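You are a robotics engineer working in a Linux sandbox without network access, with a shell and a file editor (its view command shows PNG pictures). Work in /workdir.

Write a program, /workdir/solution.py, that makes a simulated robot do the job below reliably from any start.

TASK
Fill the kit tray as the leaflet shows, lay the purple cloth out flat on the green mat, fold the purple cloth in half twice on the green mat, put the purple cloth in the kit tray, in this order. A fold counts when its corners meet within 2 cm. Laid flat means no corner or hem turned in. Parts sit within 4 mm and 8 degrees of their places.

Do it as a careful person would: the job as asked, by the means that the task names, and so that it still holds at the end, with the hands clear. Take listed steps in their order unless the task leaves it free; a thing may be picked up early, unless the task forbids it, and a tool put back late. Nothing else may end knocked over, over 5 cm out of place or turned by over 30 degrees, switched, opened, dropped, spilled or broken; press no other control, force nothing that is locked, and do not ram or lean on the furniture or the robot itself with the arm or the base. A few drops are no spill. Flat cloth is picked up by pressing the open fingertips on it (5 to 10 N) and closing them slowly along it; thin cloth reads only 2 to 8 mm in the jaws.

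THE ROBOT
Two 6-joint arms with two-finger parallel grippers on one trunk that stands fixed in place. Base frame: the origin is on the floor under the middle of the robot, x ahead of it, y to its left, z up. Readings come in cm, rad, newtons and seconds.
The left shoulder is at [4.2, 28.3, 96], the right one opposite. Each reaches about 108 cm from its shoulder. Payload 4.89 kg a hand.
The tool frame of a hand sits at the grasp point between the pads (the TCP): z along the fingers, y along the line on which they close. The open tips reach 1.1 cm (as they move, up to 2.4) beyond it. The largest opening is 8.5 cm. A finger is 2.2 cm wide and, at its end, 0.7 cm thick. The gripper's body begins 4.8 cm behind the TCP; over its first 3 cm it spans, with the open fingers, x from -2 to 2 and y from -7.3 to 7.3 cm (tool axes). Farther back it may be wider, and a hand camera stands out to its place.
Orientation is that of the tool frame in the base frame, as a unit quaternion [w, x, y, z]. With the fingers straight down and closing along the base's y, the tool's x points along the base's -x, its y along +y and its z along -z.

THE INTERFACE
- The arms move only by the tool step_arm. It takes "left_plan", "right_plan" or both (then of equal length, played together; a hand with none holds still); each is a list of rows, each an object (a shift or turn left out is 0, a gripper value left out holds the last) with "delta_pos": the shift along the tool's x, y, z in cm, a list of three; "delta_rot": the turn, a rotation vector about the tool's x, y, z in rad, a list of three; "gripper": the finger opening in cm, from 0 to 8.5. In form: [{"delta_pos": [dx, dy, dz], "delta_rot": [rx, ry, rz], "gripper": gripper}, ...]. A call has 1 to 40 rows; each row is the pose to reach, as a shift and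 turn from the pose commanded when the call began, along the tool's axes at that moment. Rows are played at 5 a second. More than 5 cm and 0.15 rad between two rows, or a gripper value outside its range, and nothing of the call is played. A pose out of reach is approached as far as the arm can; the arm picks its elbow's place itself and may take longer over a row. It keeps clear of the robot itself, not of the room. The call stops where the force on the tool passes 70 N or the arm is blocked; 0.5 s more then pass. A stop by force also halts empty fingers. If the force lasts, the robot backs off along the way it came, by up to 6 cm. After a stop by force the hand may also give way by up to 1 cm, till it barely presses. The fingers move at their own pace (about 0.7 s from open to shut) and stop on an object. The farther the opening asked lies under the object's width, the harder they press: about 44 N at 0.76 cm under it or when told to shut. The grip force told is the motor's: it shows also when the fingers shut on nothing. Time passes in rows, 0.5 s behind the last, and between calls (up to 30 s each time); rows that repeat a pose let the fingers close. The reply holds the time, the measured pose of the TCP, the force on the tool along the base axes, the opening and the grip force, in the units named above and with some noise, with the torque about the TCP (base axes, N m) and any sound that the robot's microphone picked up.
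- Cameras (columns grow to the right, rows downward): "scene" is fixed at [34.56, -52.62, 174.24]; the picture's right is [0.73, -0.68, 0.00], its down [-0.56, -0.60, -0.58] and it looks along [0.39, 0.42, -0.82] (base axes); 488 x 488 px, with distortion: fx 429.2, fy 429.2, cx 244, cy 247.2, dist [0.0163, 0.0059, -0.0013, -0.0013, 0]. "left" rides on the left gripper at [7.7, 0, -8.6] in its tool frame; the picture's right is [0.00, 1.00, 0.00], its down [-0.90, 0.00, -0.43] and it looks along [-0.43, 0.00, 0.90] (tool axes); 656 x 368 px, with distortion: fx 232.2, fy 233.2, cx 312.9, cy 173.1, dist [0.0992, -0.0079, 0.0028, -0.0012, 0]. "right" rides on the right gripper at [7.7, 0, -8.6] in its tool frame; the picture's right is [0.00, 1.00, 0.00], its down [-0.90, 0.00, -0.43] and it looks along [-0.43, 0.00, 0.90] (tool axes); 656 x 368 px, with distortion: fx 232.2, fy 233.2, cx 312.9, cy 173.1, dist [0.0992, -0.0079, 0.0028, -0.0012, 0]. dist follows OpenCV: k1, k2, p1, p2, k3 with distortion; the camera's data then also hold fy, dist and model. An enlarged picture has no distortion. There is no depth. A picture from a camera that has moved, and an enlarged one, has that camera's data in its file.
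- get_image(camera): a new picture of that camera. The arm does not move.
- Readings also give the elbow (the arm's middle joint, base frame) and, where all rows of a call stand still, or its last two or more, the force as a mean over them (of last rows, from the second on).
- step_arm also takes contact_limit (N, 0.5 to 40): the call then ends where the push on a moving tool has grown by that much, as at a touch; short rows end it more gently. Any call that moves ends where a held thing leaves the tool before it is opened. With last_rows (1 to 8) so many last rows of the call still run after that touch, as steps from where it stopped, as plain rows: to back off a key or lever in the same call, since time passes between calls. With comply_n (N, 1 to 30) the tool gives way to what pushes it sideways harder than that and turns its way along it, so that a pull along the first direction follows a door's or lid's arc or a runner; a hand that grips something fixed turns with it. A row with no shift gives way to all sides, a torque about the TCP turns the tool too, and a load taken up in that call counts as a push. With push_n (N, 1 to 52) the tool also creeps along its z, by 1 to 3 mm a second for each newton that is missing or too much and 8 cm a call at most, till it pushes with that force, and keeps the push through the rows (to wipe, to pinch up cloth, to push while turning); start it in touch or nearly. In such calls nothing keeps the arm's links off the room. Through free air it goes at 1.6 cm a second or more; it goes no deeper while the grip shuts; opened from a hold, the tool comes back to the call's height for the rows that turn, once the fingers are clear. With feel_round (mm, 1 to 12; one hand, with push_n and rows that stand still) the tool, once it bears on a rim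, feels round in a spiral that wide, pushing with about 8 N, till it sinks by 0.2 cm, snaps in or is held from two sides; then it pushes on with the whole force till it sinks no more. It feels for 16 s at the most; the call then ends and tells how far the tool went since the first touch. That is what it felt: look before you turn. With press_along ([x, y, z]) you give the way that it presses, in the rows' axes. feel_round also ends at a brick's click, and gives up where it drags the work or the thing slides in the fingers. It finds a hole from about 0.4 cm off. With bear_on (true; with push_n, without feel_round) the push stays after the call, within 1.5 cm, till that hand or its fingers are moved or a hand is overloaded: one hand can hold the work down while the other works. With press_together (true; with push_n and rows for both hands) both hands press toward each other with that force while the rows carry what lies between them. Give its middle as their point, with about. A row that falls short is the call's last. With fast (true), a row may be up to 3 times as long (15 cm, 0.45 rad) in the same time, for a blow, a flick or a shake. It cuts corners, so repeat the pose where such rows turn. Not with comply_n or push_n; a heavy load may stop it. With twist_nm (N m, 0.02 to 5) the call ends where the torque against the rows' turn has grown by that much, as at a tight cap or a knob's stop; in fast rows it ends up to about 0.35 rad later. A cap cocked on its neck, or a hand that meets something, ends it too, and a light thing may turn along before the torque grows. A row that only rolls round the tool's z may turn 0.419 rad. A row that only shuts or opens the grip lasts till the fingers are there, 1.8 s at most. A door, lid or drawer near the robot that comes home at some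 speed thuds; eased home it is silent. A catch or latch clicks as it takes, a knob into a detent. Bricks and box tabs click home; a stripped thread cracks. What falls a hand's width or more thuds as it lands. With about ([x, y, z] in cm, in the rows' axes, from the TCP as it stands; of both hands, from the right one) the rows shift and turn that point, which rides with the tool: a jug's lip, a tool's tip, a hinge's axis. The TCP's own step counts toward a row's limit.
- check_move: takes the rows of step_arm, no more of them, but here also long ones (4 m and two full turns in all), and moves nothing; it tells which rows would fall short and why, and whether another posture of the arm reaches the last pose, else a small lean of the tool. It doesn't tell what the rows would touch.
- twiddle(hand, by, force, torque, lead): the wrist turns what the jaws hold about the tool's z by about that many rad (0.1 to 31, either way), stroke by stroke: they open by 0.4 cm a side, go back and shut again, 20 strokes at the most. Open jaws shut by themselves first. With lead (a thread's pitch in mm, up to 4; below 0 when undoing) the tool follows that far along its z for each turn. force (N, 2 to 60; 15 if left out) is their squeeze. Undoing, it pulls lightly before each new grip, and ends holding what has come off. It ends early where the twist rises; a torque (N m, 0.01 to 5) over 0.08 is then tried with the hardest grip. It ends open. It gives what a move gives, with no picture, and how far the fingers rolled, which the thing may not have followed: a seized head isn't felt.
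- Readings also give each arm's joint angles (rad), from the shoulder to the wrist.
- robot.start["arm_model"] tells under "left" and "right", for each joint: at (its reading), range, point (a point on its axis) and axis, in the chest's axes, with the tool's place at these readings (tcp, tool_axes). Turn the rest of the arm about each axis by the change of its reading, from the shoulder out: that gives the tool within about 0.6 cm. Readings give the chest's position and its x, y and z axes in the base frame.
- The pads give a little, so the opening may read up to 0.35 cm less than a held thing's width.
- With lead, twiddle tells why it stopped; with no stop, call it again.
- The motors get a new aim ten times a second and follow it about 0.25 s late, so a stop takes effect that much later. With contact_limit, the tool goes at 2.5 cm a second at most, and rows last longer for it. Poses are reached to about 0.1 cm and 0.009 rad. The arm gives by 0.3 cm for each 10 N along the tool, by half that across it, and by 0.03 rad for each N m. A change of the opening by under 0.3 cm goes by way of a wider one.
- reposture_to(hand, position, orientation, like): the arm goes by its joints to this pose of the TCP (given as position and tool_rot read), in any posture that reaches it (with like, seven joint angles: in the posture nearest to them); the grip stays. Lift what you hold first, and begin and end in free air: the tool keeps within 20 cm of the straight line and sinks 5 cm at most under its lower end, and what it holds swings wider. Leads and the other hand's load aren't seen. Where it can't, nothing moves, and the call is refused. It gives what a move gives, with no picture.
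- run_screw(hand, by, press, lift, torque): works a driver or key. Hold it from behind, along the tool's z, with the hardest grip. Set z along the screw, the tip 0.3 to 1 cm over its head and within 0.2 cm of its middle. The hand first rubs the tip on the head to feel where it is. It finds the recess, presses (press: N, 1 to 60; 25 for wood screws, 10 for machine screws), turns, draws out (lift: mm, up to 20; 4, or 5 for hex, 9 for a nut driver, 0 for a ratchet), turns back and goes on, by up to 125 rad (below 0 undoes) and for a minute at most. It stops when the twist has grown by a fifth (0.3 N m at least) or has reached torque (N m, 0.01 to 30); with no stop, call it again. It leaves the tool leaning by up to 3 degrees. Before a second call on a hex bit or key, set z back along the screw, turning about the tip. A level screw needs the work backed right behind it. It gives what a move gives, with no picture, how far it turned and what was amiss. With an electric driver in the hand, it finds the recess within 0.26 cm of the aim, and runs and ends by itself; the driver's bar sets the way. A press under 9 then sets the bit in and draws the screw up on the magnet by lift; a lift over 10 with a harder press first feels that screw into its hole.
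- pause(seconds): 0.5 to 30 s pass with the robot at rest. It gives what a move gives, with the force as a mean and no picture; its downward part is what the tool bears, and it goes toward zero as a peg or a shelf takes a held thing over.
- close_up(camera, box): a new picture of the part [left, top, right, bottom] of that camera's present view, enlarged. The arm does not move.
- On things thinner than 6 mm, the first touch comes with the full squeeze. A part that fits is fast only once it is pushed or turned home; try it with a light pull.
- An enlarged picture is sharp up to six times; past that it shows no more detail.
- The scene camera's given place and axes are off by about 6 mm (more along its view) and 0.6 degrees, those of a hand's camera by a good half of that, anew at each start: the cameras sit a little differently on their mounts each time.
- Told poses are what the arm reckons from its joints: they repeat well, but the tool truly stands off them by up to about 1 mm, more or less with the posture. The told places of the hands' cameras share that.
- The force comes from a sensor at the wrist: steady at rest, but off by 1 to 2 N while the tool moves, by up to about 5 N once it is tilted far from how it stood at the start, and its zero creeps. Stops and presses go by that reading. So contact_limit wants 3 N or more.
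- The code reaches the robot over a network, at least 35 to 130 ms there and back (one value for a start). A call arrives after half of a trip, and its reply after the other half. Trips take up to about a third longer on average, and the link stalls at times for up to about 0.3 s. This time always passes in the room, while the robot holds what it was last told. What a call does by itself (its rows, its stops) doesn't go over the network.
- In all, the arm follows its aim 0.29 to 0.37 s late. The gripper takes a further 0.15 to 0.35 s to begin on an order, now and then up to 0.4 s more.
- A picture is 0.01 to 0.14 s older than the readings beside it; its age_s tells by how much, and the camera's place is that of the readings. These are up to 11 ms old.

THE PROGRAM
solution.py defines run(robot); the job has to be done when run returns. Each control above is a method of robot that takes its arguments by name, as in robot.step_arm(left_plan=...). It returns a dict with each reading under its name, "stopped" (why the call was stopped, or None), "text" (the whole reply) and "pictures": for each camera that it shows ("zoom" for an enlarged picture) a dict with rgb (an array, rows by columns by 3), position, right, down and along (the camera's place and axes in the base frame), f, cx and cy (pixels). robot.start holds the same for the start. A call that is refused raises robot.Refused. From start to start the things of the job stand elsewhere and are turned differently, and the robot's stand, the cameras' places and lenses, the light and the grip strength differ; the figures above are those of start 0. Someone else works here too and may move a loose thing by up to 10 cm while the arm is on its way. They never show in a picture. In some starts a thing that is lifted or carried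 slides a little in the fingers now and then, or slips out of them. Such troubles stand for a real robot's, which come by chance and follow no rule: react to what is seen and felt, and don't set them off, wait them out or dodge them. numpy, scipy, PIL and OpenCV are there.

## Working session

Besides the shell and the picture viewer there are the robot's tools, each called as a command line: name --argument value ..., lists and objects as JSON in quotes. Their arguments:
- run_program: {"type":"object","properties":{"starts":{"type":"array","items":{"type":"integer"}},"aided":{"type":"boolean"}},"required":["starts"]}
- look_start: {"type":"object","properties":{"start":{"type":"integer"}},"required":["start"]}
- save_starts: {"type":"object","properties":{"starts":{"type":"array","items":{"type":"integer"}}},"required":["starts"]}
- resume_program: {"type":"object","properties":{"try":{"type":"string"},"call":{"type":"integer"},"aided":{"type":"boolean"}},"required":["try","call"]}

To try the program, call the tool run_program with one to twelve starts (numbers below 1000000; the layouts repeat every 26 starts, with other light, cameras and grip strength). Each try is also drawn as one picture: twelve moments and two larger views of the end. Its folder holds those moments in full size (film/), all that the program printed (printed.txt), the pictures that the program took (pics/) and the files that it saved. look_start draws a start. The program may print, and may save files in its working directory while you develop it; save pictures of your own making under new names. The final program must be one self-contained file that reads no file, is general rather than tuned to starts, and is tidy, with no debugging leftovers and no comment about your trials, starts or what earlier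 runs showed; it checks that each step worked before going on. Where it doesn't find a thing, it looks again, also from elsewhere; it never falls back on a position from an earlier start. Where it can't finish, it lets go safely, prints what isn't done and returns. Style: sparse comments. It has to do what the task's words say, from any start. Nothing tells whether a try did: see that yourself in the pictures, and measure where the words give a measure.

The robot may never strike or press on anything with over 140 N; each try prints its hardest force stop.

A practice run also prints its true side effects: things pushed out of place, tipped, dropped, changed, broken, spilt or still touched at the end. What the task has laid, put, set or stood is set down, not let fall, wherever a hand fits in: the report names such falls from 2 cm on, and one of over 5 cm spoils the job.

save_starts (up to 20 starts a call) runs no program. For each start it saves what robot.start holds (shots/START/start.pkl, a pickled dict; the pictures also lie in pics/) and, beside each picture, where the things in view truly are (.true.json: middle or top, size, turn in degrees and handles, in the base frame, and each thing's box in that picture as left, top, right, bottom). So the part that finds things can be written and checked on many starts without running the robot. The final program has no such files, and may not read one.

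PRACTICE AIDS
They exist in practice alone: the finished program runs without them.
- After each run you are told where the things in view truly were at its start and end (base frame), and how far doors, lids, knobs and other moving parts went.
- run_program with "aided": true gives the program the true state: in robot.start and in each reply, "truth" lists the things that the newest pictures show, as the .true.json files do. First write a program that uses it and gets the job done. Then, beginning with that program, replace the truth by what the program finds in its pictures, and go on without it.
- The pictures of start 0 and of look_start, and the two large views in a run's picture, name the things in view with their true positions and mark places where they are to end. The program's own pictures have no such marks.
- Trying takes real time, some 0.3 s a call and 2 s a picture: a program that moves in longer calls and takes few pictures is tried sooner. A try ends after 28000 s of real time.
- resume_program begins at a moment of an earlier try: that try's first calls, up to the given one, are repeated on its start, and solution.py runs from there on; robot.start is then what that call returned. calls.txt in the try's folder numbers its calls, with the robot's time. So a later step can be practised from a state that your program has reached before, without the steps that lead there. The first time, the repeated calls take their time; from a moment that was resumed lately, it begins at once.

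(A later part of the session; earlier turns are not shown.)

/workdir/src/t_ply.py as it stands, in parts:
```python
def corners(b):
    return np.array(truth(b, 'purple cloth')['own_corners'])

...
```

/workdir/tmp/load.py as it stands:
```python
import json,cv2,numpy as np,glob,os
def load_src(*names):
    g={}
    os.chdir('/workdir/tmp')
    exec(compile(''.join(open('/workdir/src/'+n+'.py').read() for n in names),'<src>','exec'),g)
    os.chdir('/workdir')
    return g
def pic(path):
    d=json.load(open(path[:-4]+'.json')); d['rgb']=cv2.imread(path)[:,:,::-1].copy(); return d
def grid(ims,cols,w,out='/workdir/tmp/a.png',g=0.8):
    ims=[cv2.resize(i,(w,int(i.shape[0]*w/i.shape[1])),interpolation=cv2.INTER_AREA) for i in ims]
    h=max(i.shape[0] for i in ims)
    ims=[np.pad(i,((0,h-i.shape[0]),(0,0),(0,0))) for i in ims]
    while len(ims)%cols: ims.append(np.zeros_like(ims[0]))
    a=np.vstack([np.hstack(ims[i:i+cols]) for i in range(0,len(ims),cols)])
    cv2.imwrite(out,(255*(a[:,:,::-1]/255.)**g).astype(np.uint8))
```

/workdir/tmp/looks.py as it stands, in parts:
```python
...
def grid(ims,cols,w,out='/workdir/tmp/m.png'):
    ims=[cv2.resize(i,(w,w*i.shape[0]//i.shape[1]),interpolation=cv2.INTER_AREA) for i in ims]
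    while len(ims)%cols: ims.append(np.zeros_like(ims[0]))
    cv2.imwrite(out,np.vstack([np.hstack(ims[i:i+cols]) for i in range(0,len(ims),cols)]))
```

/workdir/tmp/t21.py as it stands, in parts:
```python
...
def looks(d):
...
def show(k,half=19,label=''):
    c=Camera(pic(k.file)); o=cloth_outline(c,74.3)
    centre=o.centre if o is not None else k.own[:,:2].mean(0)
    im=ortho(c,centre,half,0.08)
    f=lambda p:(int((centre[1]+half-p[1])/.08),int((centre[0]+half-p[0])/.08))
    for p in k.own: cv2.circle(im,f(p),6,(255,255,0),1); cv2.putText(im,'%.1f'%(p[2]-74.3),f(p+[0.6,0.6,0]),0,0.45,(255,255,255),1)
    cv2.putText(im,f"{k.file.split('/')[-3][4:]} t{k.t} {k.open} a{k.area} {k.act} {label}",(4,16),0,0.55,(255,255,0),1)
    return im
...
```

```bash
cd /workdir; cat tmp/t21.py; echo -----; cat tmp/t22.py; echo -----; cat tmp/t23.py; echo -----; cat tmp/t24.py; echo ----; cat tmp/seq.py; nproc
```

```text
import sys; sys.path.insert(0,'/workdir/tmp')
from load import *
import re
g=load_src('base','dbg','see','find','kit','cloth_see'); globals().update(g)
def looks(d):
    names=sorted(glob.glob(d+'/pics/*.png'),key=lambda f:int(os.path.basename(f).split('_')[0])); num=lambda f:int(os.path.basename(f).split('_')[0])
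    zl=[b for a,b in zip(names,names[1:]) if a.endswith('left.png') and b.endswith('zoom.png') and num(b)==num(a)+1]
    out=[]; k=0
    for l in open(d+'/log.txt'):
        m=re.match(r'\[ *\d+\| *(\d+)\] (look|edge|turned) (\[\[.*?\]\]) (\S+) (\S+) area (\d+) off (\S+)',l)
        if m and k<len(zl):
            out.append(SimpleNamespace(t=int(m[1]),kind=m[2],own=np.array(eval(m[3])),open=float(m[4]),top=float(m[5]),area=int(m[6]),file=zl[k],line=l,act='')); k+=1
        elif out:
            if ' laid double' in l: out[-1].act='FOLD'
            elif ' laid over' in l: out[-1].act='FOLD2'
            elif '] laid' in l: out[-1].act={'1':'+','-1':'-'}[l.split('laid ')[1].split()[0]]+('W' if 'True' in l else 'n')
            elif '] slid' in l: out[-1].act='s'+l.split('slid ')[1].split(']')[0].replace('.','')+']'
            elif l.startswith('   rub'): out[-1].act=re.findall(r"'(\w+)'",l)[-1].upper()+out[-1].act[1:]
            elif l.startswith('   op '): out[-1].act=l.split()[1]+' '+out[-1].act
    return out
def show(k,half=19,label=''):
    c=Camera(pic(k.file)); o=cloth_outline(c,74.3)
    centre=o.centre if o is not None else k.own[:,:2].mean(0)
    im=ortho(c,centre,half,0.08)
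    f=lambda p:(int((centre[1]+half-p[1])/.08),int((centre[0]+half-p[0])/.08))
    for p in k.own: cv2.circle(im,f(p),6,(255,255,0),1); cv2.putText(im,'%.1f'%(p[2]-74.3),f(p+[0.6,0.6,0]),0,0.45,(255,255,255),1)
    cv2.putText(im,f"{k.file.split('/')[-3][4:]} t{k.t} {k.open} a{k.area} {k.act} {label}",(4,16),0,0.55,(255,255,0),1)
    return im
if __name__=='__main__':
  if len(sys.argv)>2:
    ims=[]
    for s,t in eval(sys.argv[2]):
        L=looks(f'runs/{sys.argv[1]}_start{s}')
        if isinstance(t,tuple): ims+=[show(k) for k in L if t[0]<=k.t<=t[1]]
        else: ims.append(show(min(L,key=lambda k:abs(k.t-t))))
    grid(ims,5,310,'/workdir/tmp/m.png',0.75)
  else:
    for d in sorted(glob.glob('runs/%s_start*'%sys.argv[1]),key=lambda d:int(d.split('start')[1])):
        prev=False
        for k in looks(d):
            if k.area>720:
                o=cloth_outline(Camera(pic(k.file)),74.3); q=o.quad()[0]; s=''
                for sx,sy in ((-1,1),(-1,-1),(1,1),(1,-1)):
                    j=np.argmax((q-q.mean(0))@[sx,sy]); c=k.own[np.argmin(np.linalg.norm(k.own[:,:2]-q[j],axis=1))]
                    e=np.linalg.norm(c[:2]-q[j]); s+=' %-9s'%('hang' if c[2]<73.6 else '.' if e<0.9 and c[2]<75.1 else '%.1f/%.1f'%(e,c[2]-74.3))
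                print(d.split('start')[1] if not prev else '',k.t,k.area,s,k.act); prev=True
            else: prev=False
-----
import sys; sys.path.insert(0,'/workdir/tmp')
from t21 import *
ims=[]
for s,t,sx,sy in eval(sys.argv[2]):
    k=min(looks(f'runs/{sys.argv[1]}_start{s}'),key=lambda k:abs(k.t-t)); c=Camera(pic(k.file)); o=cloth_outline(c,74.3); q=o.quad()[0]
    j=np.argmax((q-q.mean(0))@[sx,sy]); centre=q[j]-2.5*np.array([sx,sy]); half=5
    im=ortho(c,centre,half,0.03); f=lambda p:(int((centre[1]+half-p[1])/.03),int((centre[0]+half-p[0])/.03))
    p=k.own[np.argmin(np.linalg.norm(k.own[:,:2]-q[j],axis=1))]
    cv2.circle(im,f(c.on_level(c.project(p),74.3)),5,(255,255,0),1); cv2.circle(im,f(q[j]),3,(255,0,0),-1)
    cv2.putText(im,f"s{s} t{k.t} {np.linalg.norm(p[:2]-q[j]):.1f}/{p[2]-74.3:.1f} flaw {o.flaws()[j]:.2f}",(4,16),0,0.55,(255,255,0),1); ims.append(im)
grid(ims,5,310,'/workdir/tmp/m.png',0.75)
-----
import sys; sys.path.insert(0,'/workdir/tmp')
from t21 import *
import pickle
rows=[]
for d in sum([glob.glob(f'runs/{n}_start*') for n in sys.argv[1:]],[]):
    for k in looks(d):
        if k.area>815 and k.own[:,2].min()>73.8:
            c=Camera(pic(k.file)); o=cloth_outline(c,74.3); q=o.quad()[0]
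            for j in range(4):
                p=k.own[np.argmin(np.linalg.norm(k.own[:,:2]-q[j],axis=1))]
                diag=unit(q[j]-q.mean(0)); cut=-((o.points-q[j])@diag).max()
                tip=min(o.tips,key=lambda t:np.linalg.norm(t.point-q[j]))
                g_=c.image.mean(-1); 
                pts=np.array([q[j]+a*unit(q[j-1]-q[j])+b*unit(q[(j+1)%4]-q[j]) for a in np.arange(0,6,.15) for b in np.arange(0,6,.15)])
                ins=np.array([o.inside(x)>0.25 for x in pts]); near=np.linalg.norm(pts-q[j],axis=1)<4.2
                px=c.project(np.column_stack([pts,np.full(len(pts),74.3)])).astype(np.float32); v=cv2.remap(g_,px[None,:,0],px[None,:,1],cv2.INTER_LINEAR)[0]
                dark=1-np.percentile(v[ins&near],3)/np.median(v[ins]) if (ins&near).sum()>10 else 0
                rows.append((np.linalg.norm(p[:2]-q[j]),p[2]-74.3,o.flaws()[j],cut,np.degrees(tip.close),dark,int(d.split('start')[1]),k.t))
R=np.array(rows); np.save('tmp/corners.npy',R); np.set_printoptions(precision=2,suppress=True,linewidth=150)
for name,m in (('clean',(R[:,0]<1)&(R[:,1]<0.6)),('raised',(R[:,0]<1.2)&(R[:,1]>=0.6)),('mid',(R[:,0]>=1)&(R[:,0]<1.6)&(R[:,1]<0.6)),('tucked',(R[:,0]>=1.6)&(R[:,1]<0.6)),('top',(R[:,0]>=1.2)&(R[:,1]>=0.6))):
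    print(name,m.sum()); print(np.percentile(R[m][:,2:6],[0,10,50,90,97,100],axis=0).T)
print(R[(R[:,0]>=1.6)&(R[:,1]<0.6)])
-----
import sys; sys.path.insert(0,'/workdir/tmp')
from t21 import *
for d in sorted(glob.glob('runs/%s_start*'%sys.argv[1]),key=lambda d:int(d.split('start')[1])):
    L=looks(d)
    if sys.argv[2:] and d.split('start')[1] not in sys.argv[2:]: continue
    print(d.split('_')[1])
    for j in range(4): print('  ',' '.join('%3s'%('h' if k.own[j,2]<73.7 else '.' if k.own[j,2]<74.6 else '%.1f'%(k.own[j,2]-74.3)) for k in L))
    print('  ',' '.join('%3s'%(k.act[:2]) for k in L))
    print('  ',' '.join('%3d'%(k.open*100) for k in L))
----
import sys,re,glob
for d in sorted(glob.glob('/workdir/runs/%s_start*'%sys.argv[1]),key=lambda d:int(d.split('start')[1])):
    out=[]
    for l in open(d+'/log.txt'):
        m=re.match(r'\[ *\d+\| *(\d+)\] (look|in tray) (\[\[.*?\]\]) (\S+) (\S+) area (\d+) off (\S+)',l)
        if m: out.append(('T' if m[2]!='look' else '')+m[4][1:] if m[4][0]=='0' else m[4])
        elif ' laid double' in l: out.append('FOLD')
        elif '] laid' in l: out.append({'1':'+','-1':'-'}[l.split('laid ')[1].split()[0]]+('W' if 'True' in l else 'n'))
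        elif '] slid' in l: out.append('s')
        elif l.startswith('   rub'): out[-1]=re.findall(r"'(\w+)'",l)[-1].upper()
        elif '] set down [' in l and "'" in l.split('set down')[1][:20] or 'set down []' in l: out.append('SLIP')
        elif '] stowed' in l: out.append('STOW')
        elif '] barred' in l: out.append('barred')
        elif '] drawn' in l: out.append('1')
        elif l.startswith('   op '): out.append(l.split()[1])
    print(d.split('_')[-1],' '.join(out),'|',l[:13])
2
```

```bash
cd /workdir; cat src/see.py src/find.py
```

```text
MAT_SIZE = np.array([36.0, 36.0, 0.2])
TABLE_RGB = np.array([122.0, 100.0, 70.0])


def smooth(rgb, sigma=1.0):
    return cv2.GaussianBlur(rgb.astype(np.float32), (0, 0), sigma)


def tints(rgb):
    """Red and blue against green, as logarithms, and green itself."""
    r, g, b = np.moveaxis(np.asarray(rgb, float) + 4, -1, 0)
    return np.log(r / g), np.log(b / g), g


def is_mat(rgb):
    red, blue, _ = tints(rgb)
    return (red < -0.22) & (blue < -0.08) & (blue > -0.55)


def is_table(rgb):
    red, blue, _ = tints(rgb)
    return (red > 0.04) & (red < 0.42) & (blue < -0.17) & (blue > -0.62)


def white_balance(rgb):
    """Gains that give the table its usual colour."""
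    image = smooth(rgb[:rgb.shape[0] // 2], 2)
    red, blue, _ = tints(image)
    table = (red > 0.04) & (red < 0.45) & (blue < red - 0.38) & (blue > red - 0.75)
    return TABLE_RGB / np.median(image[table], 0) if table.sum() > 500 else np.ones(3)


def sample(image, pixels):
    pixels = np.clip(pixels, -9, 9999).astype(np.float32)
    return cv2.remap(image, pixels[..., 0], pixels[..., 1], cv2.INTER_LINEAR, borderValue=(np.nan,) * 3)


def colours_at(camera, points):
    """The colours at points, and whether each is in view past the open fingers."""
    colours, local = sample(camera.image, camera.project(points)), (points - camera.position) @ camera.axes
    across, down = np.abs(local[..., 0]) / np.maximum(local[..., 2], 1e-3), local[..., 1] / np.maximum(local[..., 2], 1e-3)
    free = (down < 0.14) | ((across < 0.3) & (down < 0.6)) | (across > 0.3 + 1.75 * down)
    return np.nan_to_num(colours), free & np.isfinite(colours).all(-1) & (across < 1.5)


class Place:
    """Where a thing is: the middle of its foot and its axes, or for a level thing its yaw."""

    def __init__(self, foot, axes=0.0):
        self.foot, self.axes = np.array(foot, float), axes if np.ndim(axes) else turn(axes * UP)
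        self.yaw, self.upright = angle_of(self.axes[:, 0]), self.axes[2, 2] > 0.7

    def __call__(self, points):
        return self.foot + np.asarray(points, float) @ self.axes.T

    def local(self, points):
        return (np.asarray(points, float) - self.foot) @ self.axes

    def changed(self, shift, twist=(0, 0, 0)):
        return Place(self.foot + shift, turn(twist) @ self.axes)


def box_corners(size):
    return np.array([[x, y, z] for z in (0, 1) for x, y in ((-0.5, -0.5), (0.5, -0.5), (0.5, 0.5), (-0.5, 0.5))]) * size


def box_edges(size, spacing=0.5):
    """For an eye in the box's frame: points of its silhouette, their tangents and ways out."""
    def edges(eye):
        corners, lines = box_corners(size), []
        facing = [np.cross(corners[k] - corners[k - 1 & 3], UP) @ (eye - corners[k]) > 0 for k in range(4)]
        for k in range(4):
            first, last = corners[[k - 1 & 3, k]] + size[2] * UP * (not facing[k])
            count = int(np.linalg.norm(last - first) / spacing)
            lines.append(np.column_stack([np.linspace(first, last, count + 2)[1:-1], np.tile(unit(last - first), (count, 1))]))
        return np.vstack(lines)
    return edges


def find_edges(camera, place, edges, span, slope, sides=None):
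    """Local points, picture normals and the pixels at which their edges are seen within span (cm)."""
    lines = edges(place.local(camera.position))
    points = place(lines[:, :3])
    pixels = camera.project(points)
    along = camera.project(place(lines[:, :3] + 0.05 * lines[:, 3:])) - pixels
    normals = along[:, ::-1] * [-1, 1] / np.maximum(np.linalg.norm(along, axis=1, keepdims=True), 1e-9)
    reach = max(2.0, span * camera.matrix[0, 0] / np.linalg.norm(place.foot - camera.position))
    steps = np.arange(-reach - 4, reach + 4.01, 0.5)
    profiles = sample(camera.image, pixels[:, None] + steps[:, None] * normals[:, None])
    seen = np.isfinite(profiles).all((1, 2)) & ((points - camera.position) @ camera.axes[:, 2] > 3)
    strength = slope(gaussian_filter1d(np.nan_to_num(profiles), 1.6, axis=1, order=1))
    rows, best = np.arange(len(pixels)), strength[:, 8:-8].argmax(1) + 8
    before, peak, after = (strength[rows, best + k] for k in (-1, 0, 1))
    offsets = steps[best] + 0.25 * (before - after) / np.minimum(before - 2 * peak + after, -1e-6)
    seen &= (peak > 1.0) & (peak >= before) & (peak >= after)
    if sides is not None:
        seen &= sides(np.nan_to_num(profiles[rows, best - 7]), np.nan_to_num(profiles[rows, best + 7]))
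    return SimpleNamespace(points=lines[seen, :3], normals=normals[seen], pixels=(pixels + offsets[:, None] * normals)[seen], strength=peak[seen], tried=len(lines))


def misses(camera, place, found):
    return ((camera.project(place(found.points)) - found.pixels) * found.normals).sum(1)


def fit_place(cameras, place, edges, slope, loose=(2, 2, 0, 0, 0, 0.2), spans=(1.2, 0.5, 0.2), sides=None):
    """The place whose edges fit the pictures best; support tells the share of edges that were found there."""
    start, loose = place, np.array(loose, float)
    change = np.zeros(6)
    for span in spans:
        found = [find_edges(camera, place, edges, span, slope, sides) for camera in cameras]
        scales = [np.linalg.norm(place.foot - camera.position) / camera.matrix[0, 0] for camera in cameras]

        def errors(values):
            moved = start.changed(*(values * loose).reshape(2, 3))
            return np.concatenate([scale * misses(camera, moved, seen) for camera, seen, scale in zip(cameras, found, scales)] + [0.02 * values])

        change = least_squares(errors, change, loss="cauchy", f_scale=0.15 * span).x
        place = start.changed(*(change * loose).reshape(2, 3))
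    place.support = (np.abs(errors(change)[:-6]) < max(0.08, 0.7 * max(scales))).sum() / sum(seen.tried for seen in found)
    return place


def calibrate(views, mat):
    """The mat's place and each hand camera's error on its mount, from the mat's edges in views of (hand, camera)."""
    loose = np.array([5, 5, 5, 0.2] + ([0.35] * 3 + [0.007] * 3) * 2)
    edges, values = box_edges(MAT_SIZE, 0.7), np.zeros(16)

    def unpack(values):
        scaled = values * loose
        return mat.changed(scaled[:3], scaled[3] * UP), {"left": scaled[4:10], "right": scaled[10:]}

    def errors(values):
        place, fixes = unpack(values)
        return np.concatenate([misses(camera.fixed(fixes[hand]), place, seen) for (hand, camera), seen in zip(views, found)] + [0.5 * values])

    for span, scale in ((2.2, 3.0), (1.0, 1.0), (0.4, 0.5)):
        place, fixes = unpack(values)
        found = [find_edges(camera.fixed(fixes[hand]), place, edges, span, lambda slope: slope @ [1, -0.8, 0], lambda inner, outer: is_mat(inner) & is_table(outer))
                 for hand, camera in views]
        values = least_squares(errors, values, loss="soft_l1", f_scale=scale).x
    place, fixes = unpack(values)
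    place.error, place.count = np.median(np.abs(errors(values))), sum(len(seen.points) for seen in found)
    return place, fixes


class Map:
    """A level grid over the table, and pictures as seen on it from above."""

    def __init__(self, low, high, step=0.5):
        self.step = step
        self.points = np.stack(np.meshgrid(*[np.arange(first, last, step) for first, last in zip(low, high)], indexing="ij"), -1)

    def seen(self, camera, z):
        return colours_at(camera, np.concatenate([self.points, np.full(self.points.shape[:2] + (1,), z)], -1))

    def rectangle(self, camera, size, level, evidence):
        """The likeliest place of a box, from evidence between -1 and 1 for each colour, with a score up to 1."""
        image, free = self.seen(camera, level + 0.65 * size[2])
        votes, half = (free * evidence(image)).astype(np.float32), np.ceil(np.linalg.norm(size[:2]) / 2 + 3)
        span = np.arange(-half, half + 0.01, self.step)
        grid, best = np.stack(np.meshgrid(span, span, indexing="ij"), -1), None
        for yaw in np.arange(0, np.pi, 0.06):
            beyond = (np.abs(grid @ turn(yaw * UP)[:2, :2]) - size[:2] / 2).max(-1)
            inner, ring = beyond < 0, (beyond > 0.5) & (beyond < 2.5)
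            scores = cv2.filter2D(votes, -1, (0.6 * inner / inner.sum() - 0.4 * ring / ring.sum()).astype(np.float32), borderType=cv2.BORDER_CONSTANT)
            cell = np.unravel_index(scores.argmax(), scores.shape)
            if best is None or scores[cell] > best.score:
                best = Place(at(self.points[cell], level), yaw)
                best.score = scores[cell]
        return best


def guess_mat(camera):
    """The mat's rough place; its known size tells how far below the camera it lies."""
    mask = cv2.morphologyEx(is_mat(camera.image).astype(np.uint8), cv2.MORPH_OPEN, np.ones((3, 3), np.uint8))
    contours = cv2.findContours(mask, cv2.RETR_EXTERNAL, cv2.CHAIN_APPROX_NONE)[0]
    if mask.sum() < 2000:
        return None
    corners = camera.on_level(max(contours, key=cv2.contourArea)[:, 0], camera.position[2] - 50)
    middle, sides, _ = cv2.minAreaRect(corners[:, :2].astype(np.float32))
    middle = camera.position + (at(middle, camera.position[2] - 50) - camera.position) * MAT_SIZE[0] / max(sides)
    mat = Map(middle[:2] - 32, middle[:2] + 32).rectangle(camera, MAT_SIZE, middle[2], lambda rgb: 1.0 * is_mat(rgb) - is_table(rgb))
    return Place(mat.foot, wrap(mat.yaw, np.pi / 2)) if mat.score > 0.5 else None


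def table_edge(camera, mat):
    """How far ahead the table begins."""
    strip = Map(mat.foot[:2] - [45, 15], mat.foot[:2] + [-MAT_SIZE[0] / 2, 15], 0.25)
    image, free = strip.seen(camera, mat.foot[2])
    floor = (free & ~is_table(image) & ~is_mat(image)).mean(1) > 0.6
    floor = np.convolve(floor, np.ones(8), "full")[:len(floor)] == 8
    return strip.points[np.flatnonzero(floor)[-1] + 1, 0, 0] if floor[:-1].any() and not floor[-1] else mat.foot[0] - MAT_SIZE[0] / 2


def survey(body):
    """Find the mat and the table's edge, and learn each hand camera's colour cast and its error on its mount."""
    mat = None
    for x, y in ((66, 22), (72, 8), (66, 36)):
        body.move({hand: [((x, y - 50 * (hand == "right"), 120), down_pose(0, 0.1), 8.5)] for hand in HANDS}, speed=24)
        views = []
        for hand in HANDS:
            camera = body.picture(hand)
            gains = white_balance(camera.rgb)
            body.gains[hand], camera.image = body.gains[hand] * gains, (camera.image * gains).astype(np.float32)
            views.append((hand, camera))
        mat = guess_mat(views[0][1]) or guess_mat(views[1][1])
        if mat is not None:
            break
    if mat is None:
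        raise Stuck("the green mat was not found")
    body.go("right", REST["right"], down_pose(), speed=24)
    for hand in HANDS:
        for x, y, z, yaw, lean in ((-12, 2, 36, 0, 0.1), (-8, 0, 24, 1.4, 0), (-8, 0, 24, -1.4, 0), (-4, 0, 20, 0, 0.55), (-16, 0, 18, -0.4, -0.3), (-6, 0, 26, -2.3, 0.2)):
            body.go(hand, mat.foot + [x, OUTWARD[hand] * y, z], down_pose(OUTWARD[hand] * yaw, lean), speed=24)
            views.append((hand, body.picture(hand)))
        body.go(hand, REST[hand], down_pose(), speed=24)
    mat, body.fixes = calibrate(views, mat)
    if mat.count < 300 or mat.error > 1.0:
        raise Stuck("the mat's edges were not made out")
    return mat, table_edge(views[0][1].fixed(body.fixes["left"]), mat)


TRAY_SIZE, BLOCK_SIZE = np.array([21.6, 28.0, 3.4]), np.array([20.7, 5.4, 4.2])
SLOT, DIVIDER, COMPARTMENT, FLOOR, WALL, HOLE_DEPTH = 10.88, 7.86, -3.02, 0.3, 0.22, 2.5
PARTS = {
    "blue": SimpleNamespace(radius=1.5, body=6.0, band=2.0, top=(0.7, 9.7), hole=-7.6, tint=lambda red, blue: np.minimum(np.minimum(5 * (blue - red) - 0.4, 10 * blue + 0.6), -12 * red)),
    "green": SimpleNamespace(radius=1.5, body=6.0, band=2.0, top=(1.05, 8.3), hole=-2.2, tint=lambda red, blue: np.minimum(-5 * red - 0.25, -7 * blue - 2.8)),
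    "yellow": SimpleNamespace(radius=1.2, body=5.8, band=5.2, top=(1.3, 7.2), hole=3.0, tint=lambda red, blue: np.minimum(-5 * blue - 3.5, 3.5 - 10 * np.abs(red - 0.25))),
    "red": SimpleNamespace(radius=1.2, body=4.5, band=4.0, top=(1.2, 7.9), hole=7.82, tint=lambda red, blue: 5 * red - 2.75),
}
TITLES = {"tray": "kit tray", "block": "foam block", "blue": "blue spray bottle", "green": "green refill bottle", "yellow": "yellow swab tube", "red": "red lens brush"}
SIZES = {"tray": TRAY_SIZE, "block": BLOCK_SIZE, **{name: np.array([2 * part.radius, 2 * part.radius, part.top[1]]) for name, part in PARTS.items()}}


def arc(radius, z, middle, half, x=0.0):
    angles = middle + np.linspace(-half, half, int(12 * half) + 2)
    cos, sin = np.cos(angles), np.sin(angles)
    return np.column_stack([x + radius * cos, radius * sin, z + 0 * cos, -sin, cos, 0 * cos])


def part_edges(name, up_to):
    """The outline of a part's foot, flanks and lid, up to a height."""
    part = PARTS[name]

    def edges(eye):
        toward, half = angle_of(eye), np.arccos(min(part.radius / np.linalg.norm(eye[:2]), 0.95))
        lines = [arc(part.radius, 0.03, toward + np.pi * (eye[2] < 0), 0.9 * half)]
        for side in (1, -1):
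            lines.append([[*(part.radius * heading(toward + side * half))[:2], z, 0, 0, side] for z in np.arange(0.3, part.body - 0.2, 0.25)])
        if name != "red":
            lines.append(arc(part.top[0] - 0.02, part.top[1] - 0.02, toward + np.pi * (eye[2] > part.top[1]), 1.5))
        lines = np.vstack(lines)
        return lines[lines[:, 2] <= up_to]
    return edges


def block_edges(holes=PARTS, outer=True):
    def edges(eye):
        rings = [arc(PARTS[name].radius + 0.07, BLOCK_SIZE[2], 0, 3.05, PARTS[name].hole) for name in holes]
        return np.vstack(rings + [box_edges(BLOCK_SIZE)(eye)] * outer)
    return edges


def rim_lines(eye):
    """The middle lines of the tops of the tray's walls and of its divider."""
    half_x, half_y, _ = (TRAY_SIZE - WALL) / 2
    return np.array([[x, y, TRAY_SIZE[2], 1, 0, 0] for x in np.arange(-10, 10.1, 0.5) for y in (-half_y, DIVIDER, half_y)]
                    + [[x, y, TRAY_SIZE[2], 0, 1, 0] for y in np.arange(-13, 13.1, 0.5) for x in (-half_x, half_x)])


def any_step(slope):
    return np.linalg.norm(slope, axis=-1)


def brighter_out(slope):
    return 2 * slope[..., 0]


def bright_line(slope):
    return -1.5 * np.gradient(slope[..., 1], axis=1)


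def is_dark(rgb):
    red, blue, green = tints(rgb)
    return (np.abs(red) < 0.22) & (blue > -0.21) & (blue < 0.25) & (green < 0.72 * TABLE_RGB[1])


def is_white(rgb):
    red, blue, green = tints(rgb)
    return (np.abs(red) < 0.14) & (blue > -0.24) & (blue < 0.15) & (green > 0.66 * TABLE_RGB[1])


def colour_of(name, rgb):
    return np.clip(PARTS[name].tint(*tints(rgb)[:2]), 0, 1)


def spot_part(area, camera, name, level, tray, axes):
    """The likeliest place of a part along one of the axes: its colour where it belongs, none beside it, its lid on top."""
    part, radius = PARTS[name], PARTS[name].radius
    image, free = area.seen(camera, level + 1.0)
    near = cv2.dilate((free & (colour_of(name, image) > 0.5)).astype(np.uint8), np.ones((int(5 / area.step),) * 2, np.uint8)) > 0
    if tray is not None:
        near &= np.abs((np.abs((area.points - tray.foot[:2]) @ tray.axes[:2, :2]) - TRAY_SIZE[:2] / 2).max(-1)) > 0.8
    cells, best = np.flatnonzero(near)[:20000], None
    if not len(cells):
        return None
    own = [(radius, 0, z) for z in np.linspace(0.7, part.band, 3)]
    own += [(*(1.25 * heading(angle))[:2], 6.35) for angle in (-1.0, -0.3, 0.3, 1.0)] if part.band < 3 else [(0.8 * radius, side * 0.6 * radius, part.band / 2) for side in (1, -1)]
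    marks = np.array(own + [(radius + 0.4, 0, -0.7), (0, radius + 0.8, 1.5), (0, -radius - 0.8, 1.5), (0, 0, part.top[1] - 0.4)])
    for axis in axes:
        feet = np.column_stack([area.points.reshape(-1, 2)[cells], np.full(len(cells), level + radius * (1 - axis[2]))])
        across = np.cross(axis, camera.position - feet)
        across /= np.linalg.norm(across, axis=1, keepdims=True)
        colours, free = colours_at(camera, feet[:, None] + marks[:, :1] * np.cross(across, axis)[:, None] + marks[:, 1:2] * across[:, None] + marks[:, 2:] * axis)
        colour, lid, scores = free * colour_of(name, colours), colours[:, -1], np.zeros(near.shape, np.float32)
        scores.flat[cells] = 0.75 * (colour[:, :-4].mean(1) - colour[:, -4:].mean(1)) + 0.25 * (free[:, -1] & (is_dark(lid) | (is_white(lid) & (name != "red"))))
        rank = cv2.GaussianBlur(scores, (0, 0), 0.25 / area.step).flat[cells]
        if best is None or rank.max() > best.rank:
            best = Place(feet[rank.argmax()], turn(np.pi / 2 * np.cross(UP, axis)))
            best.rank, best.score = rank.max(), scores.flat[cells[rank.argmax()]]
    return best


def spot(camera, name, level, low, high, tray=None, fallen=False):
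    """Rough places that a thing may have within a part of the table, the likeliest first."""
    if name == "tray":
        places = [Map(low, high).rectangle(camera, TRAY_SIZE, level, lambda rgb: np.where(is_table(rgb) | is_mat(rgb), -1.0, 0.6 + 0.4 * is_white(rgb)))]
    elif name == "block":
        places = [Map(low, high).rectangle(camera, BLOCK_SIZE, level, lambda rgb: 2.0 * is_dark(rgb) - 1)]
    else:
        ways = [[UP]] + [[heading(angle) for angle in np.arange(0, 6.2, 0.2)]] * fallen
        places = [spot_part(Map(low, high, 0.25), camera, name, level, tray, axes) for axes in ways]
    return sorted((place for place in places if place is not None and place.score > 0.6), key=lambda place: -place.score)


def overlap(tray, mat):
    """How far the tray reaches over the mat's right edge."""
    return tray(box_corners(TRAY_SIZE))[:4, 1].max() - (mat.foot[1] - MAT_SIZE[1] / 2)


def resting(tray, mat):
    """The tray as it rests on the table, and on the mat's edge where it reaches over that."""
    tray = Place(at(tray.foot, mat.foot[2]), tray.yaw)
    half, over = tray(box_corners(TRAY_SIZE))[:, 1].max() - tray.foot[1], overlap(tray, mat)
    slope = MAT_SIZE[2] / max(2 * half - over, half) * (over > 0)
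    return tray.changed(slope * half * UP, (slope, 0, 0))


def fit_tray(camera, place, mat, spans=(1.6, 0.7, 0.25)):
    return fit_place([camera], resting(place, mat), rim_lines, bright_line, spans=spans)


def fit_block(cameras, place, holes=PARTS, loose=(1, 1, 0, 0, 0, 0.1), spans=(0.4, 0.15), outer=True):
    return fit_place(cameras, place, block_edges(holes, outer), brighter_out, loose, spans)


def fit_part(camera, place, name, up_to=np.inf, spans=(0.7, 0.3, 0.12)):
    return fit_place([camera], place, part_edges(name, up_to), any_step, (2, 2, 0, 0, 0, 0 if place.upright else 0.3), spans)


def shows_part(camera, place, name):
    """Whether a part's colour is seen on its upper half at a place."""
    part, toward = PARTS[name], angle_of(place.local(camera.position))
    rings = ((1.3, 6.25), (1.2, 6.5)) if part.band < 3 else ((part.radius, part.band - 0.8), (part.radius, part.band))
    points = np.array([arc(radius, z, toward, 0.8)[:, :3] for radius, z in rings])
    return colour_of(name, np.nan_to_num(sample(camera.image, camera.project(place(points))))).mean() > 0.5


def measure(camera, name, rough, mat):
    """The exact place of a thing on the table, from its rough one."""
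    if name == "tray":
        return max((fit_tray(camera, rough.changed([x, 0, 0], half * UP), mat) for x in (0, -2, -4) for half in (0, np.pi)), key=lambda fitted: fitted.support)
    if name == "block":
        place = fit_place([camera], rough, box_edges(BLOCK_SIZE), brighter_out, spans=(1.5, 0.6, 0.2))
        return max((fit_block([camera], place.changed(shift * place.axes[:, 0], half * UP)) for shift in (-0.8, 0, 0.8) for half in (0, np.pi)), key=lambda fitted: fitted.support)
    return fit_part(camera, rough, name)
```

```bash
cd /workdir; python3 -c "
import numpy as np
R=np.load('tmp/corners.npy'); np.set_printoptions(precision=2,suppress=True,linewidth=150)
print('cols: flaw cut close dark')
for name,m in (('clean',(R[:,0]<1)&(R[:,1]<0.6)),('raised',(R[:,0]<1.2)&(R[:,1]>=0.6)),('mid',(R[:,0]>=1)&(R[:,0]<1.6)&(R[:,1]<0.6)),('tucked',(R[:,0]>=1.6)&(R[:,1]<0.6)),('top',(R[:,0]>=1.2)&(R[:,1]>=0.6))):
    print(name,m.sum()); print(np.percentile(R[m][:,2:6],[0,10,50,80,90,97,100],axis=0).T)
m=(R[:,0]>=1.2)&(R[:,2]<1.0); print(R[m][np.argsort(R[m][:,2])])
"; python3 tmp/seq.py 042; cat tmp/load.py
```

```text
cols: flaw cut close dark
clean 164
[[  0.11   0.15   0.3    0.43   0.52   0.67   1.03]
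 [ -0.35  -0.07   0.25   0.4    0.53   0.66   0.93]
 [ 74.04  90.89 100.32 106.98 109.15 122.82 132.37]
 [  0.01   0.02   0.03   0.05   0.07   0.1    0.13]]
raised 68
[[  0.12   0.21   0.35   0.53   0.58   0.76   0.85]
 [ -0.63  -0.33   0.12   0.56   0.72   0.82   1.02]
 [ 53.84  69.19  90.4  121.69 131.29 136.41 139.64]
 [  0.     0.02   0.05   0.11   0.19   0.27   0.34]]
mid 10
[[  0.3    0.48   0.54   0.64   0.73   0.74   0.75]
 [ -0.02   0.29   0.56   0.62   0.64   0.64   0.64]
 [ 97.68 100.42 119.19 123.31 123.62 123.82 123.91]
 [  0.02   0.03   0.08   0.11   0.12   0.2    0.23]]
tucked 24
[[  0.49   0.58   1.08   1.64   1.89   2.2    2.44]
 [ -0.54  -0.21   0.95   1.97   2.18   2.45   2.66]
 [103.3  109.31 130.2  135.18 135.63 143.66 146.04]
 [ -0.01   0.01   0.02   0.03   0.09   0.18   0.19]]
top 22
[[  0.34   0.37   0.47   0.9    1.03   1.36   1.42]
 [ -0.08   0.25   0.56   1.09   1.3    1.48   1.69]
 [ 97.71 102.6  126.25 129.27 131.38 133.12 135.33]
 [  0.04   0.06   0.22   0.28   0.32   0.48   0.51]]
[[   2.09    2.1     0.34    0.49  123.07    0.24    7.   1142.  ]
 [   1.52    2.1     0.37    0.25  102.34    0.23    7.    793.  ]
 [   1.75    2.1     0.37    0.27  101.62    0.26    7.    734.  ]
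 [   1.31    1.      0.37    0.41  131.82    0.04   20.    457.  ]
 [   2.11    2.1     0.38    0.54  125.75    0.21    7.   1156.  ]
 [   1.36    1.      0.39    0.55  124.75    0.06   20.    535.  ]
 [   1.8     2.1     0.41    0.59  131.44    0.17    7.   1124.  ]
 [   1.44    2.1     0.43    0.33  114.09    0.2     7.    778.  ]
 [   1.44    1.1     0.43    0.49  128.59    0.06   20.    472.  ]
 [   1.46    2.1     0.46    0.1   104.96    0.23    7.    764.  ]
 [   2.31    2.1     0.46    0.56  126.76    0.32    7.   1105.  ]
 [   1.61    1.      0.47    0.51  127.59    0.06   20.    443.  ]
 [   1.68    0.      0.49    0.28  103.87    0.03    5.    615.  ]
 [   1.3     0.3     0.5     0.61  121.35    0.1     7.   1156.  ]
 [   1.25    0.3     0.5     0.59  119.37    0.11    7.   1142.  ]
 [   2.77    0.4     0.5     0.64  146.04    0.02   17.    809.  ]
 [   1.22   -0.2     0.51    0.59  123.91    0.05    0.    994.  ]
 [   1.36    0.1     0.53    0.54  119.01    0.11    7.   1124.  ]
 [   2.6     0.      0.54    0.38  132.71    0.02   17.    794.  ]
 [   1.28    0.3     0.56    0.64  123.58    0.1     7.   1105.  ]
 [   1.94    0.      0.68    0.72  117.86    0.03    5.    567.  ]
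 [   1.52    2.      0.72   -0.08   97.71    0.2     7.    748.  ]
 [   1.23   -0.2     0.73    0.52  123.24    0.06    0.    819.  ]
 [   1.27   -0.2     0.75   -0.02  118.75    0.23   20.    457.  ]
 [   1.96    0.      0.78    0.98  134.8     0.02    5.    551.  ]
 [   1.78   -0.2     0.78    0.93  125.47    0.04    5.    600.  ]
 [   1.95    0.      0.79    0.93  124.28    0.02    5.    534.  ]
 [   2.05    0.      0.82    0.94  122.92    0.02    5.    519.  ]
 [   1.81    1.3     0.82    1.03  130.84    0.13   14.    722.  ]
 [   3.19    1.1     0.83    0.92  127.64    0.29   12.    868.  ]
 [   1.95    1.3     0.87    1.1   135.33    0.12   14.    755.  ]
 [   2.      0.      0.87    0.96  118.55    0.03    5.    584.  ]
 [   1.69    0.      0.87    0.59  133.28    0.03    0.    772.  ]
 [   1.82    1.3     0.88    1.08  129.13    0.06   14.    741.  ]
 [   3.16    1.1     0.9     1.04  128.49    0.24   12.    884.  ]
 [   2.06    0.      0.93    0.77  130.15    0.03    0.    801.  ]
 [   3.18    1.2     0.97    1.1   129.3     0.24   12.    849.  ]]
start0 .24 .35 -n .25 .39 +W .47 -W .45 +n .4 -n .23 +n .34 .32 -n .25 +n .38 -n .54 +n .93 NEAR .84 s .94 NEAR .86 s .94 LEFT .94 BACK .96 CORNER .98 s .92 -W .72 +n .85 NEAR .82 s .95 LEFT .94 BACK .96 CORNER .94 -W .77 -W | [ 3297| 1101]
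start5 .23 .33 -n .39 +n .63 -W .76 +n .94 NEAR .86 s .99 CORNER 1.0 s .98 CORNER .98 s .97 CORNER .98 s .96 -W .74 -n .57 +W .67 s .94 NEAR .87 s .98 FOLD .49 FOLD .26 STOW T.26 .26 .38 -n .39 +n .69 -n .49 +n | [ 3355| 1163]
start7 .31 .44 +n .74 -n .46 +n .83 NEAR .73 s .83 LEFT .85 BACK .85 -W .76 SLIP .31 .41 +n .95 NEAR .85 s .96 CORNER .97 CORNER .99 s .97 CORNER .99 s .97 FOLD .52 .34 -n .29 .27 +n .44 -n .55 +W .68 s .92 NEAR .85 s .95 LEFT .98 s .95 BACK .95 FOLD .49 FOLD .27 | [ 3418| 1256]
start8 .25 .38 +n .68 +W .71 s .67 -W .97 NEAR .87 s .97 FOLD .52 FOLD .28 .26 .5 -W .42 -n .28 -n .2 SLIP .19 SLIP .19 SLIP .19 SLIP .2 SLIP .21 .31 SLIP | [ 3332| 1116]
start10 .31 .39 +W .44 s .47 +n .68 -n .42 +n .58 -n .41 +n .77 -W .78 +W .64 s .94 NEAR .87 s .96 FOLD .5 FOLD .29 .34 +W .47 s .46 -n .32 +n .76 -W .82 +W .61 s .9 NEAR .86 s .97 CORNER .99 s .98 CORNER |    rub ['near
start12 .26 .46 -n .29 +n .3 -n .44 +n .61 +W .56 s .56 -n .54 +n .9 -W .76 +n .74 +n .71 -W .85 NEAR .75 s .97 CORNER .98 s .97 FOLD .52 FOLD .26 STOW T.26 T.26 | [ 2973| 1036]
start14 .36 .5 +n .63 +W .62 -W .77 +W .63 s .91 NEAR .87 s .96 CORNER .98 -n .52 +W .67 s .9 NEAR .87 s .97 CORNER .98 CORNER 1.0 FOLD .49 FOLD .3 .22 +n .33 -n .19 .33 +n .47 -W .92 NEAR .87 BACK .96 CORNER .98 +W .69 s .96 CORNER .97 s | [ 3302| 1231]
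start17 .26 .39 +n .74 +W .63 s .76 -W .84 NEAR .84 BACK .98 FOLD .49 FOLD .25 STOW T.27 .27 .41 +n .84 NEAR .79 s .87 LEFT .97 BACK .94 CORNER .94 CORNER .94 .89 NEAR .83 s .98 FOLD .49 FOLD .27 .35 -n .33 .36 -n .41 +n .85 NEAR |    rub ['near
start20 .26 .41 +n .82 NEAR .74 s .83 LEFT .84 BACK .96 CORNER .97 s .96 -W .9 NEAR .82 s .98 FOLD .5 .36 -W .8 NEAR .85 BACK .97 LEFT .98 BACK .96 CORNER .98 s .97 FOLD .5 FOLD .26 .31 +n .39 -n .48 +W .68 s .97 FOLD .51 FOLD .27 .2 .29 +n .43 -n | [ 3481| 1226]
start23 .27 .37 -n .5 +W .67 s .9 NEAR .89 s .98 FOLD .5 FOLD .28 .25 +n .36 +W .37 .34 +W .73 s .89 NEAR .85 s .97 -W .83 NEAR .73 s .98 FOLD .49 FOLD .27 .34 +n .54 -n .46 +n .77 -W | [ 3328| 1141]
start24 .24 .25 -W .64 +W .65 s .87 NEAR .86 s .98 CORNER 1.0 -W .77 +n .75 -n .44 +n .67 .39 -n .29 +W .4 s .42 -W .86 NEAR .83 BACK .95 CORNER .98 FOLD .5 .33 .39 SLIP .31 .18 | [ 3366| 1170]
start25 .34 .4 +n .57 -W .9 NEAR .81 s .97 FOLD .49 FOLD .28 .2 -n .2 .36 +n .45 SLIP .43 .37 +n .63 -n .36 +n .6 -n .39 -n .3 | [ 3302| 1075]
import json,cv2,numpy as np,glob,os
def load_src(*names):
    g={}
    os.chdir('/workdir/tmp')
    exec(compile(''.join(open('/workdir/src/'+n+'.py').read() for n in names),'<src>','exec'),g)
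    os.chdir('/workdir')
    return g
def pic(path):
    d=json.load(open(path[:-4]+'.json')); d['rgb']=cv2.imread(path)[:,:,::-1].copy(); return d
def grid(ims,cols,w,out='/workdir/tmp/a.png',g=0.8):
    ims=[cv2.resize(i,(w,int(i.shape[0]*w/i.shape[1])),interpolation=cv2.INTER_AREA) for i in ims]
    h=max(i.shape[0] for i in ims)
    ims=[np.pad(i,((0,h-i.shape[0]),(0,0),(0,0))) for i in ims]
    while len(ims)%cols: ims.append(np.zeros_like(ims[0]))
    a=np.vstack([np.hstack(ims[i:i+cols]) for i in range(0,len(ims),cols)])
    cv2.imwrite(out,(255*(a[:,:,::-1]/255.)**g).astype(np.uint8))
```

```bash
cd /workdir; cat > tmp/t26.py <<'E'
import sys; sys.path.insert(0,'/workdir/tmp')
from t21 import *
ims=[]
for d in sorted(glob.glob('runs/%s_start*'%sys.argv[1]),key=lambda d:int(d.split('start')[1])):
    L=looks(d)
    for a,b in zip(L,L[1:]):
        if a.act==sys.argv[2] and a.open>float(sys.argv[3]): ims.append(show(b,21,'<%.2f'%a.open))
print(len(ims))
grid(ims[:20],5,310,'/workdir/tmp/m.png',0.75)
E
python3 tmp/t26.py 042 -W 0.6
```

```text
15
```

View /workdir/tmp/m.png

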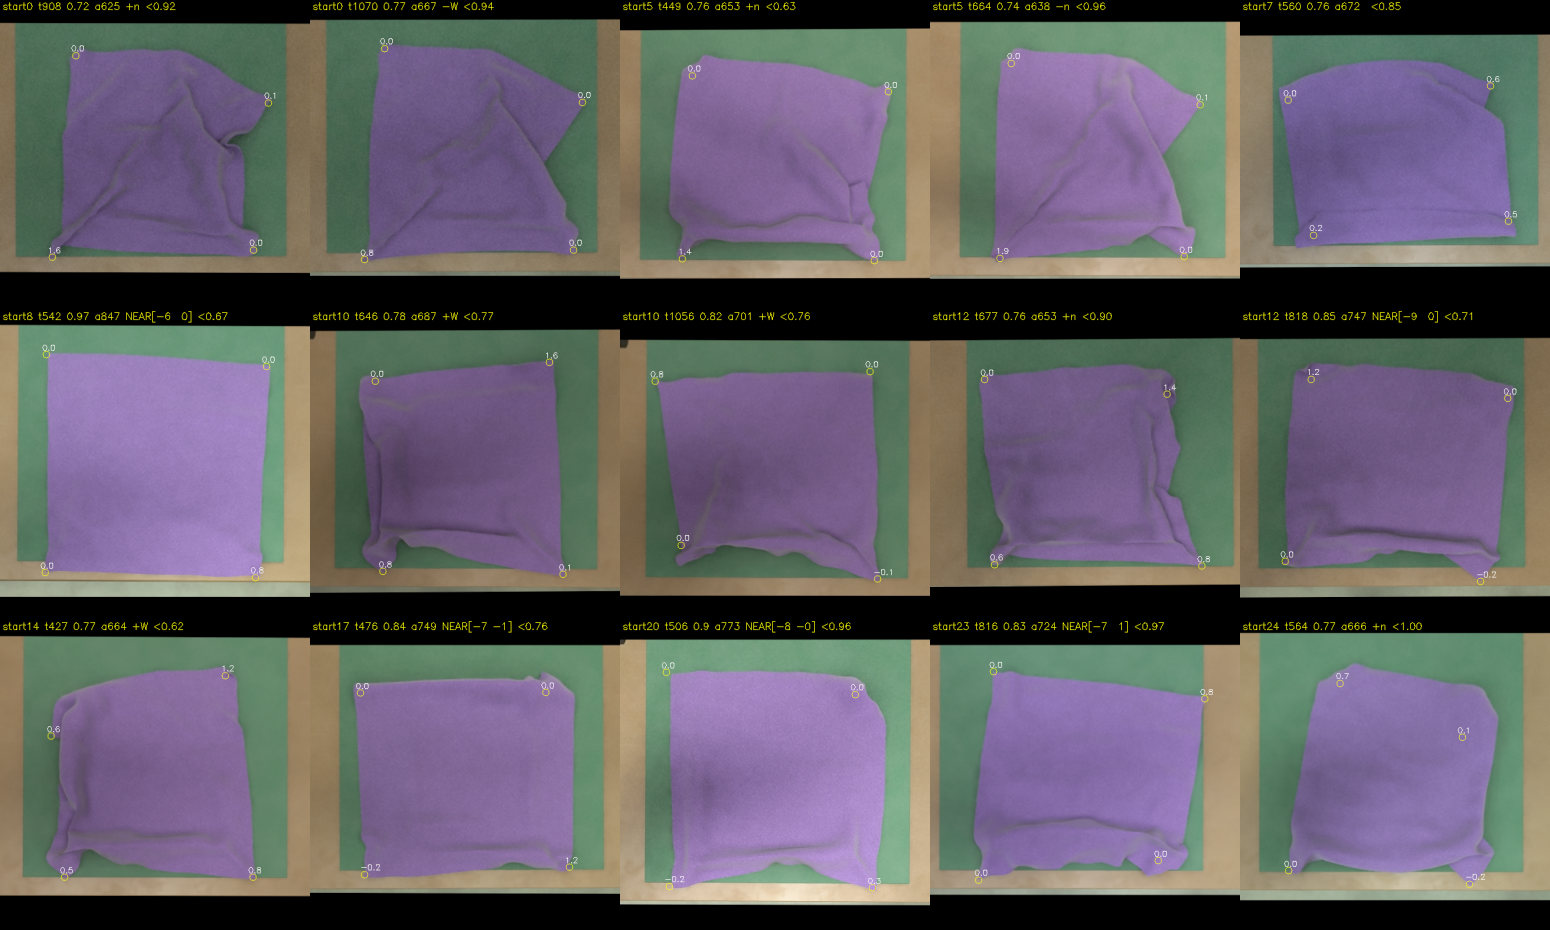

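```bash
cd /workdir; cat > tmp/t27.py <<'E'
import sys; sys.path.insert(0,'/workdir/tmp')
from t21 import *
ims=[]
for d in sorted(glob.glob('runs/%s_start*'%sys.argv[1]),key=lambda d:int(d.split('start')[1])):
    L=looks(d)
    for i,a in enumerate(L[:-2]):
        if a.act=='+W' and L[i+2].open>0.85: ims.append([show(k,19) for k in (L[i:i+5]+[L[-1]]*2)[:5]])
print(len(ims))
n=int(sys.argv[2])
grid(sum(ims[n:n+4],[]),5,310,'/workdir/tmp/m.png',0.75)
grid(sum(ims[n+4:n+8],[]),5,310,'/workdir/tmp/m1.png',0.75)
E
python3 tmp/t27.py 042 0
```

```text
11
```

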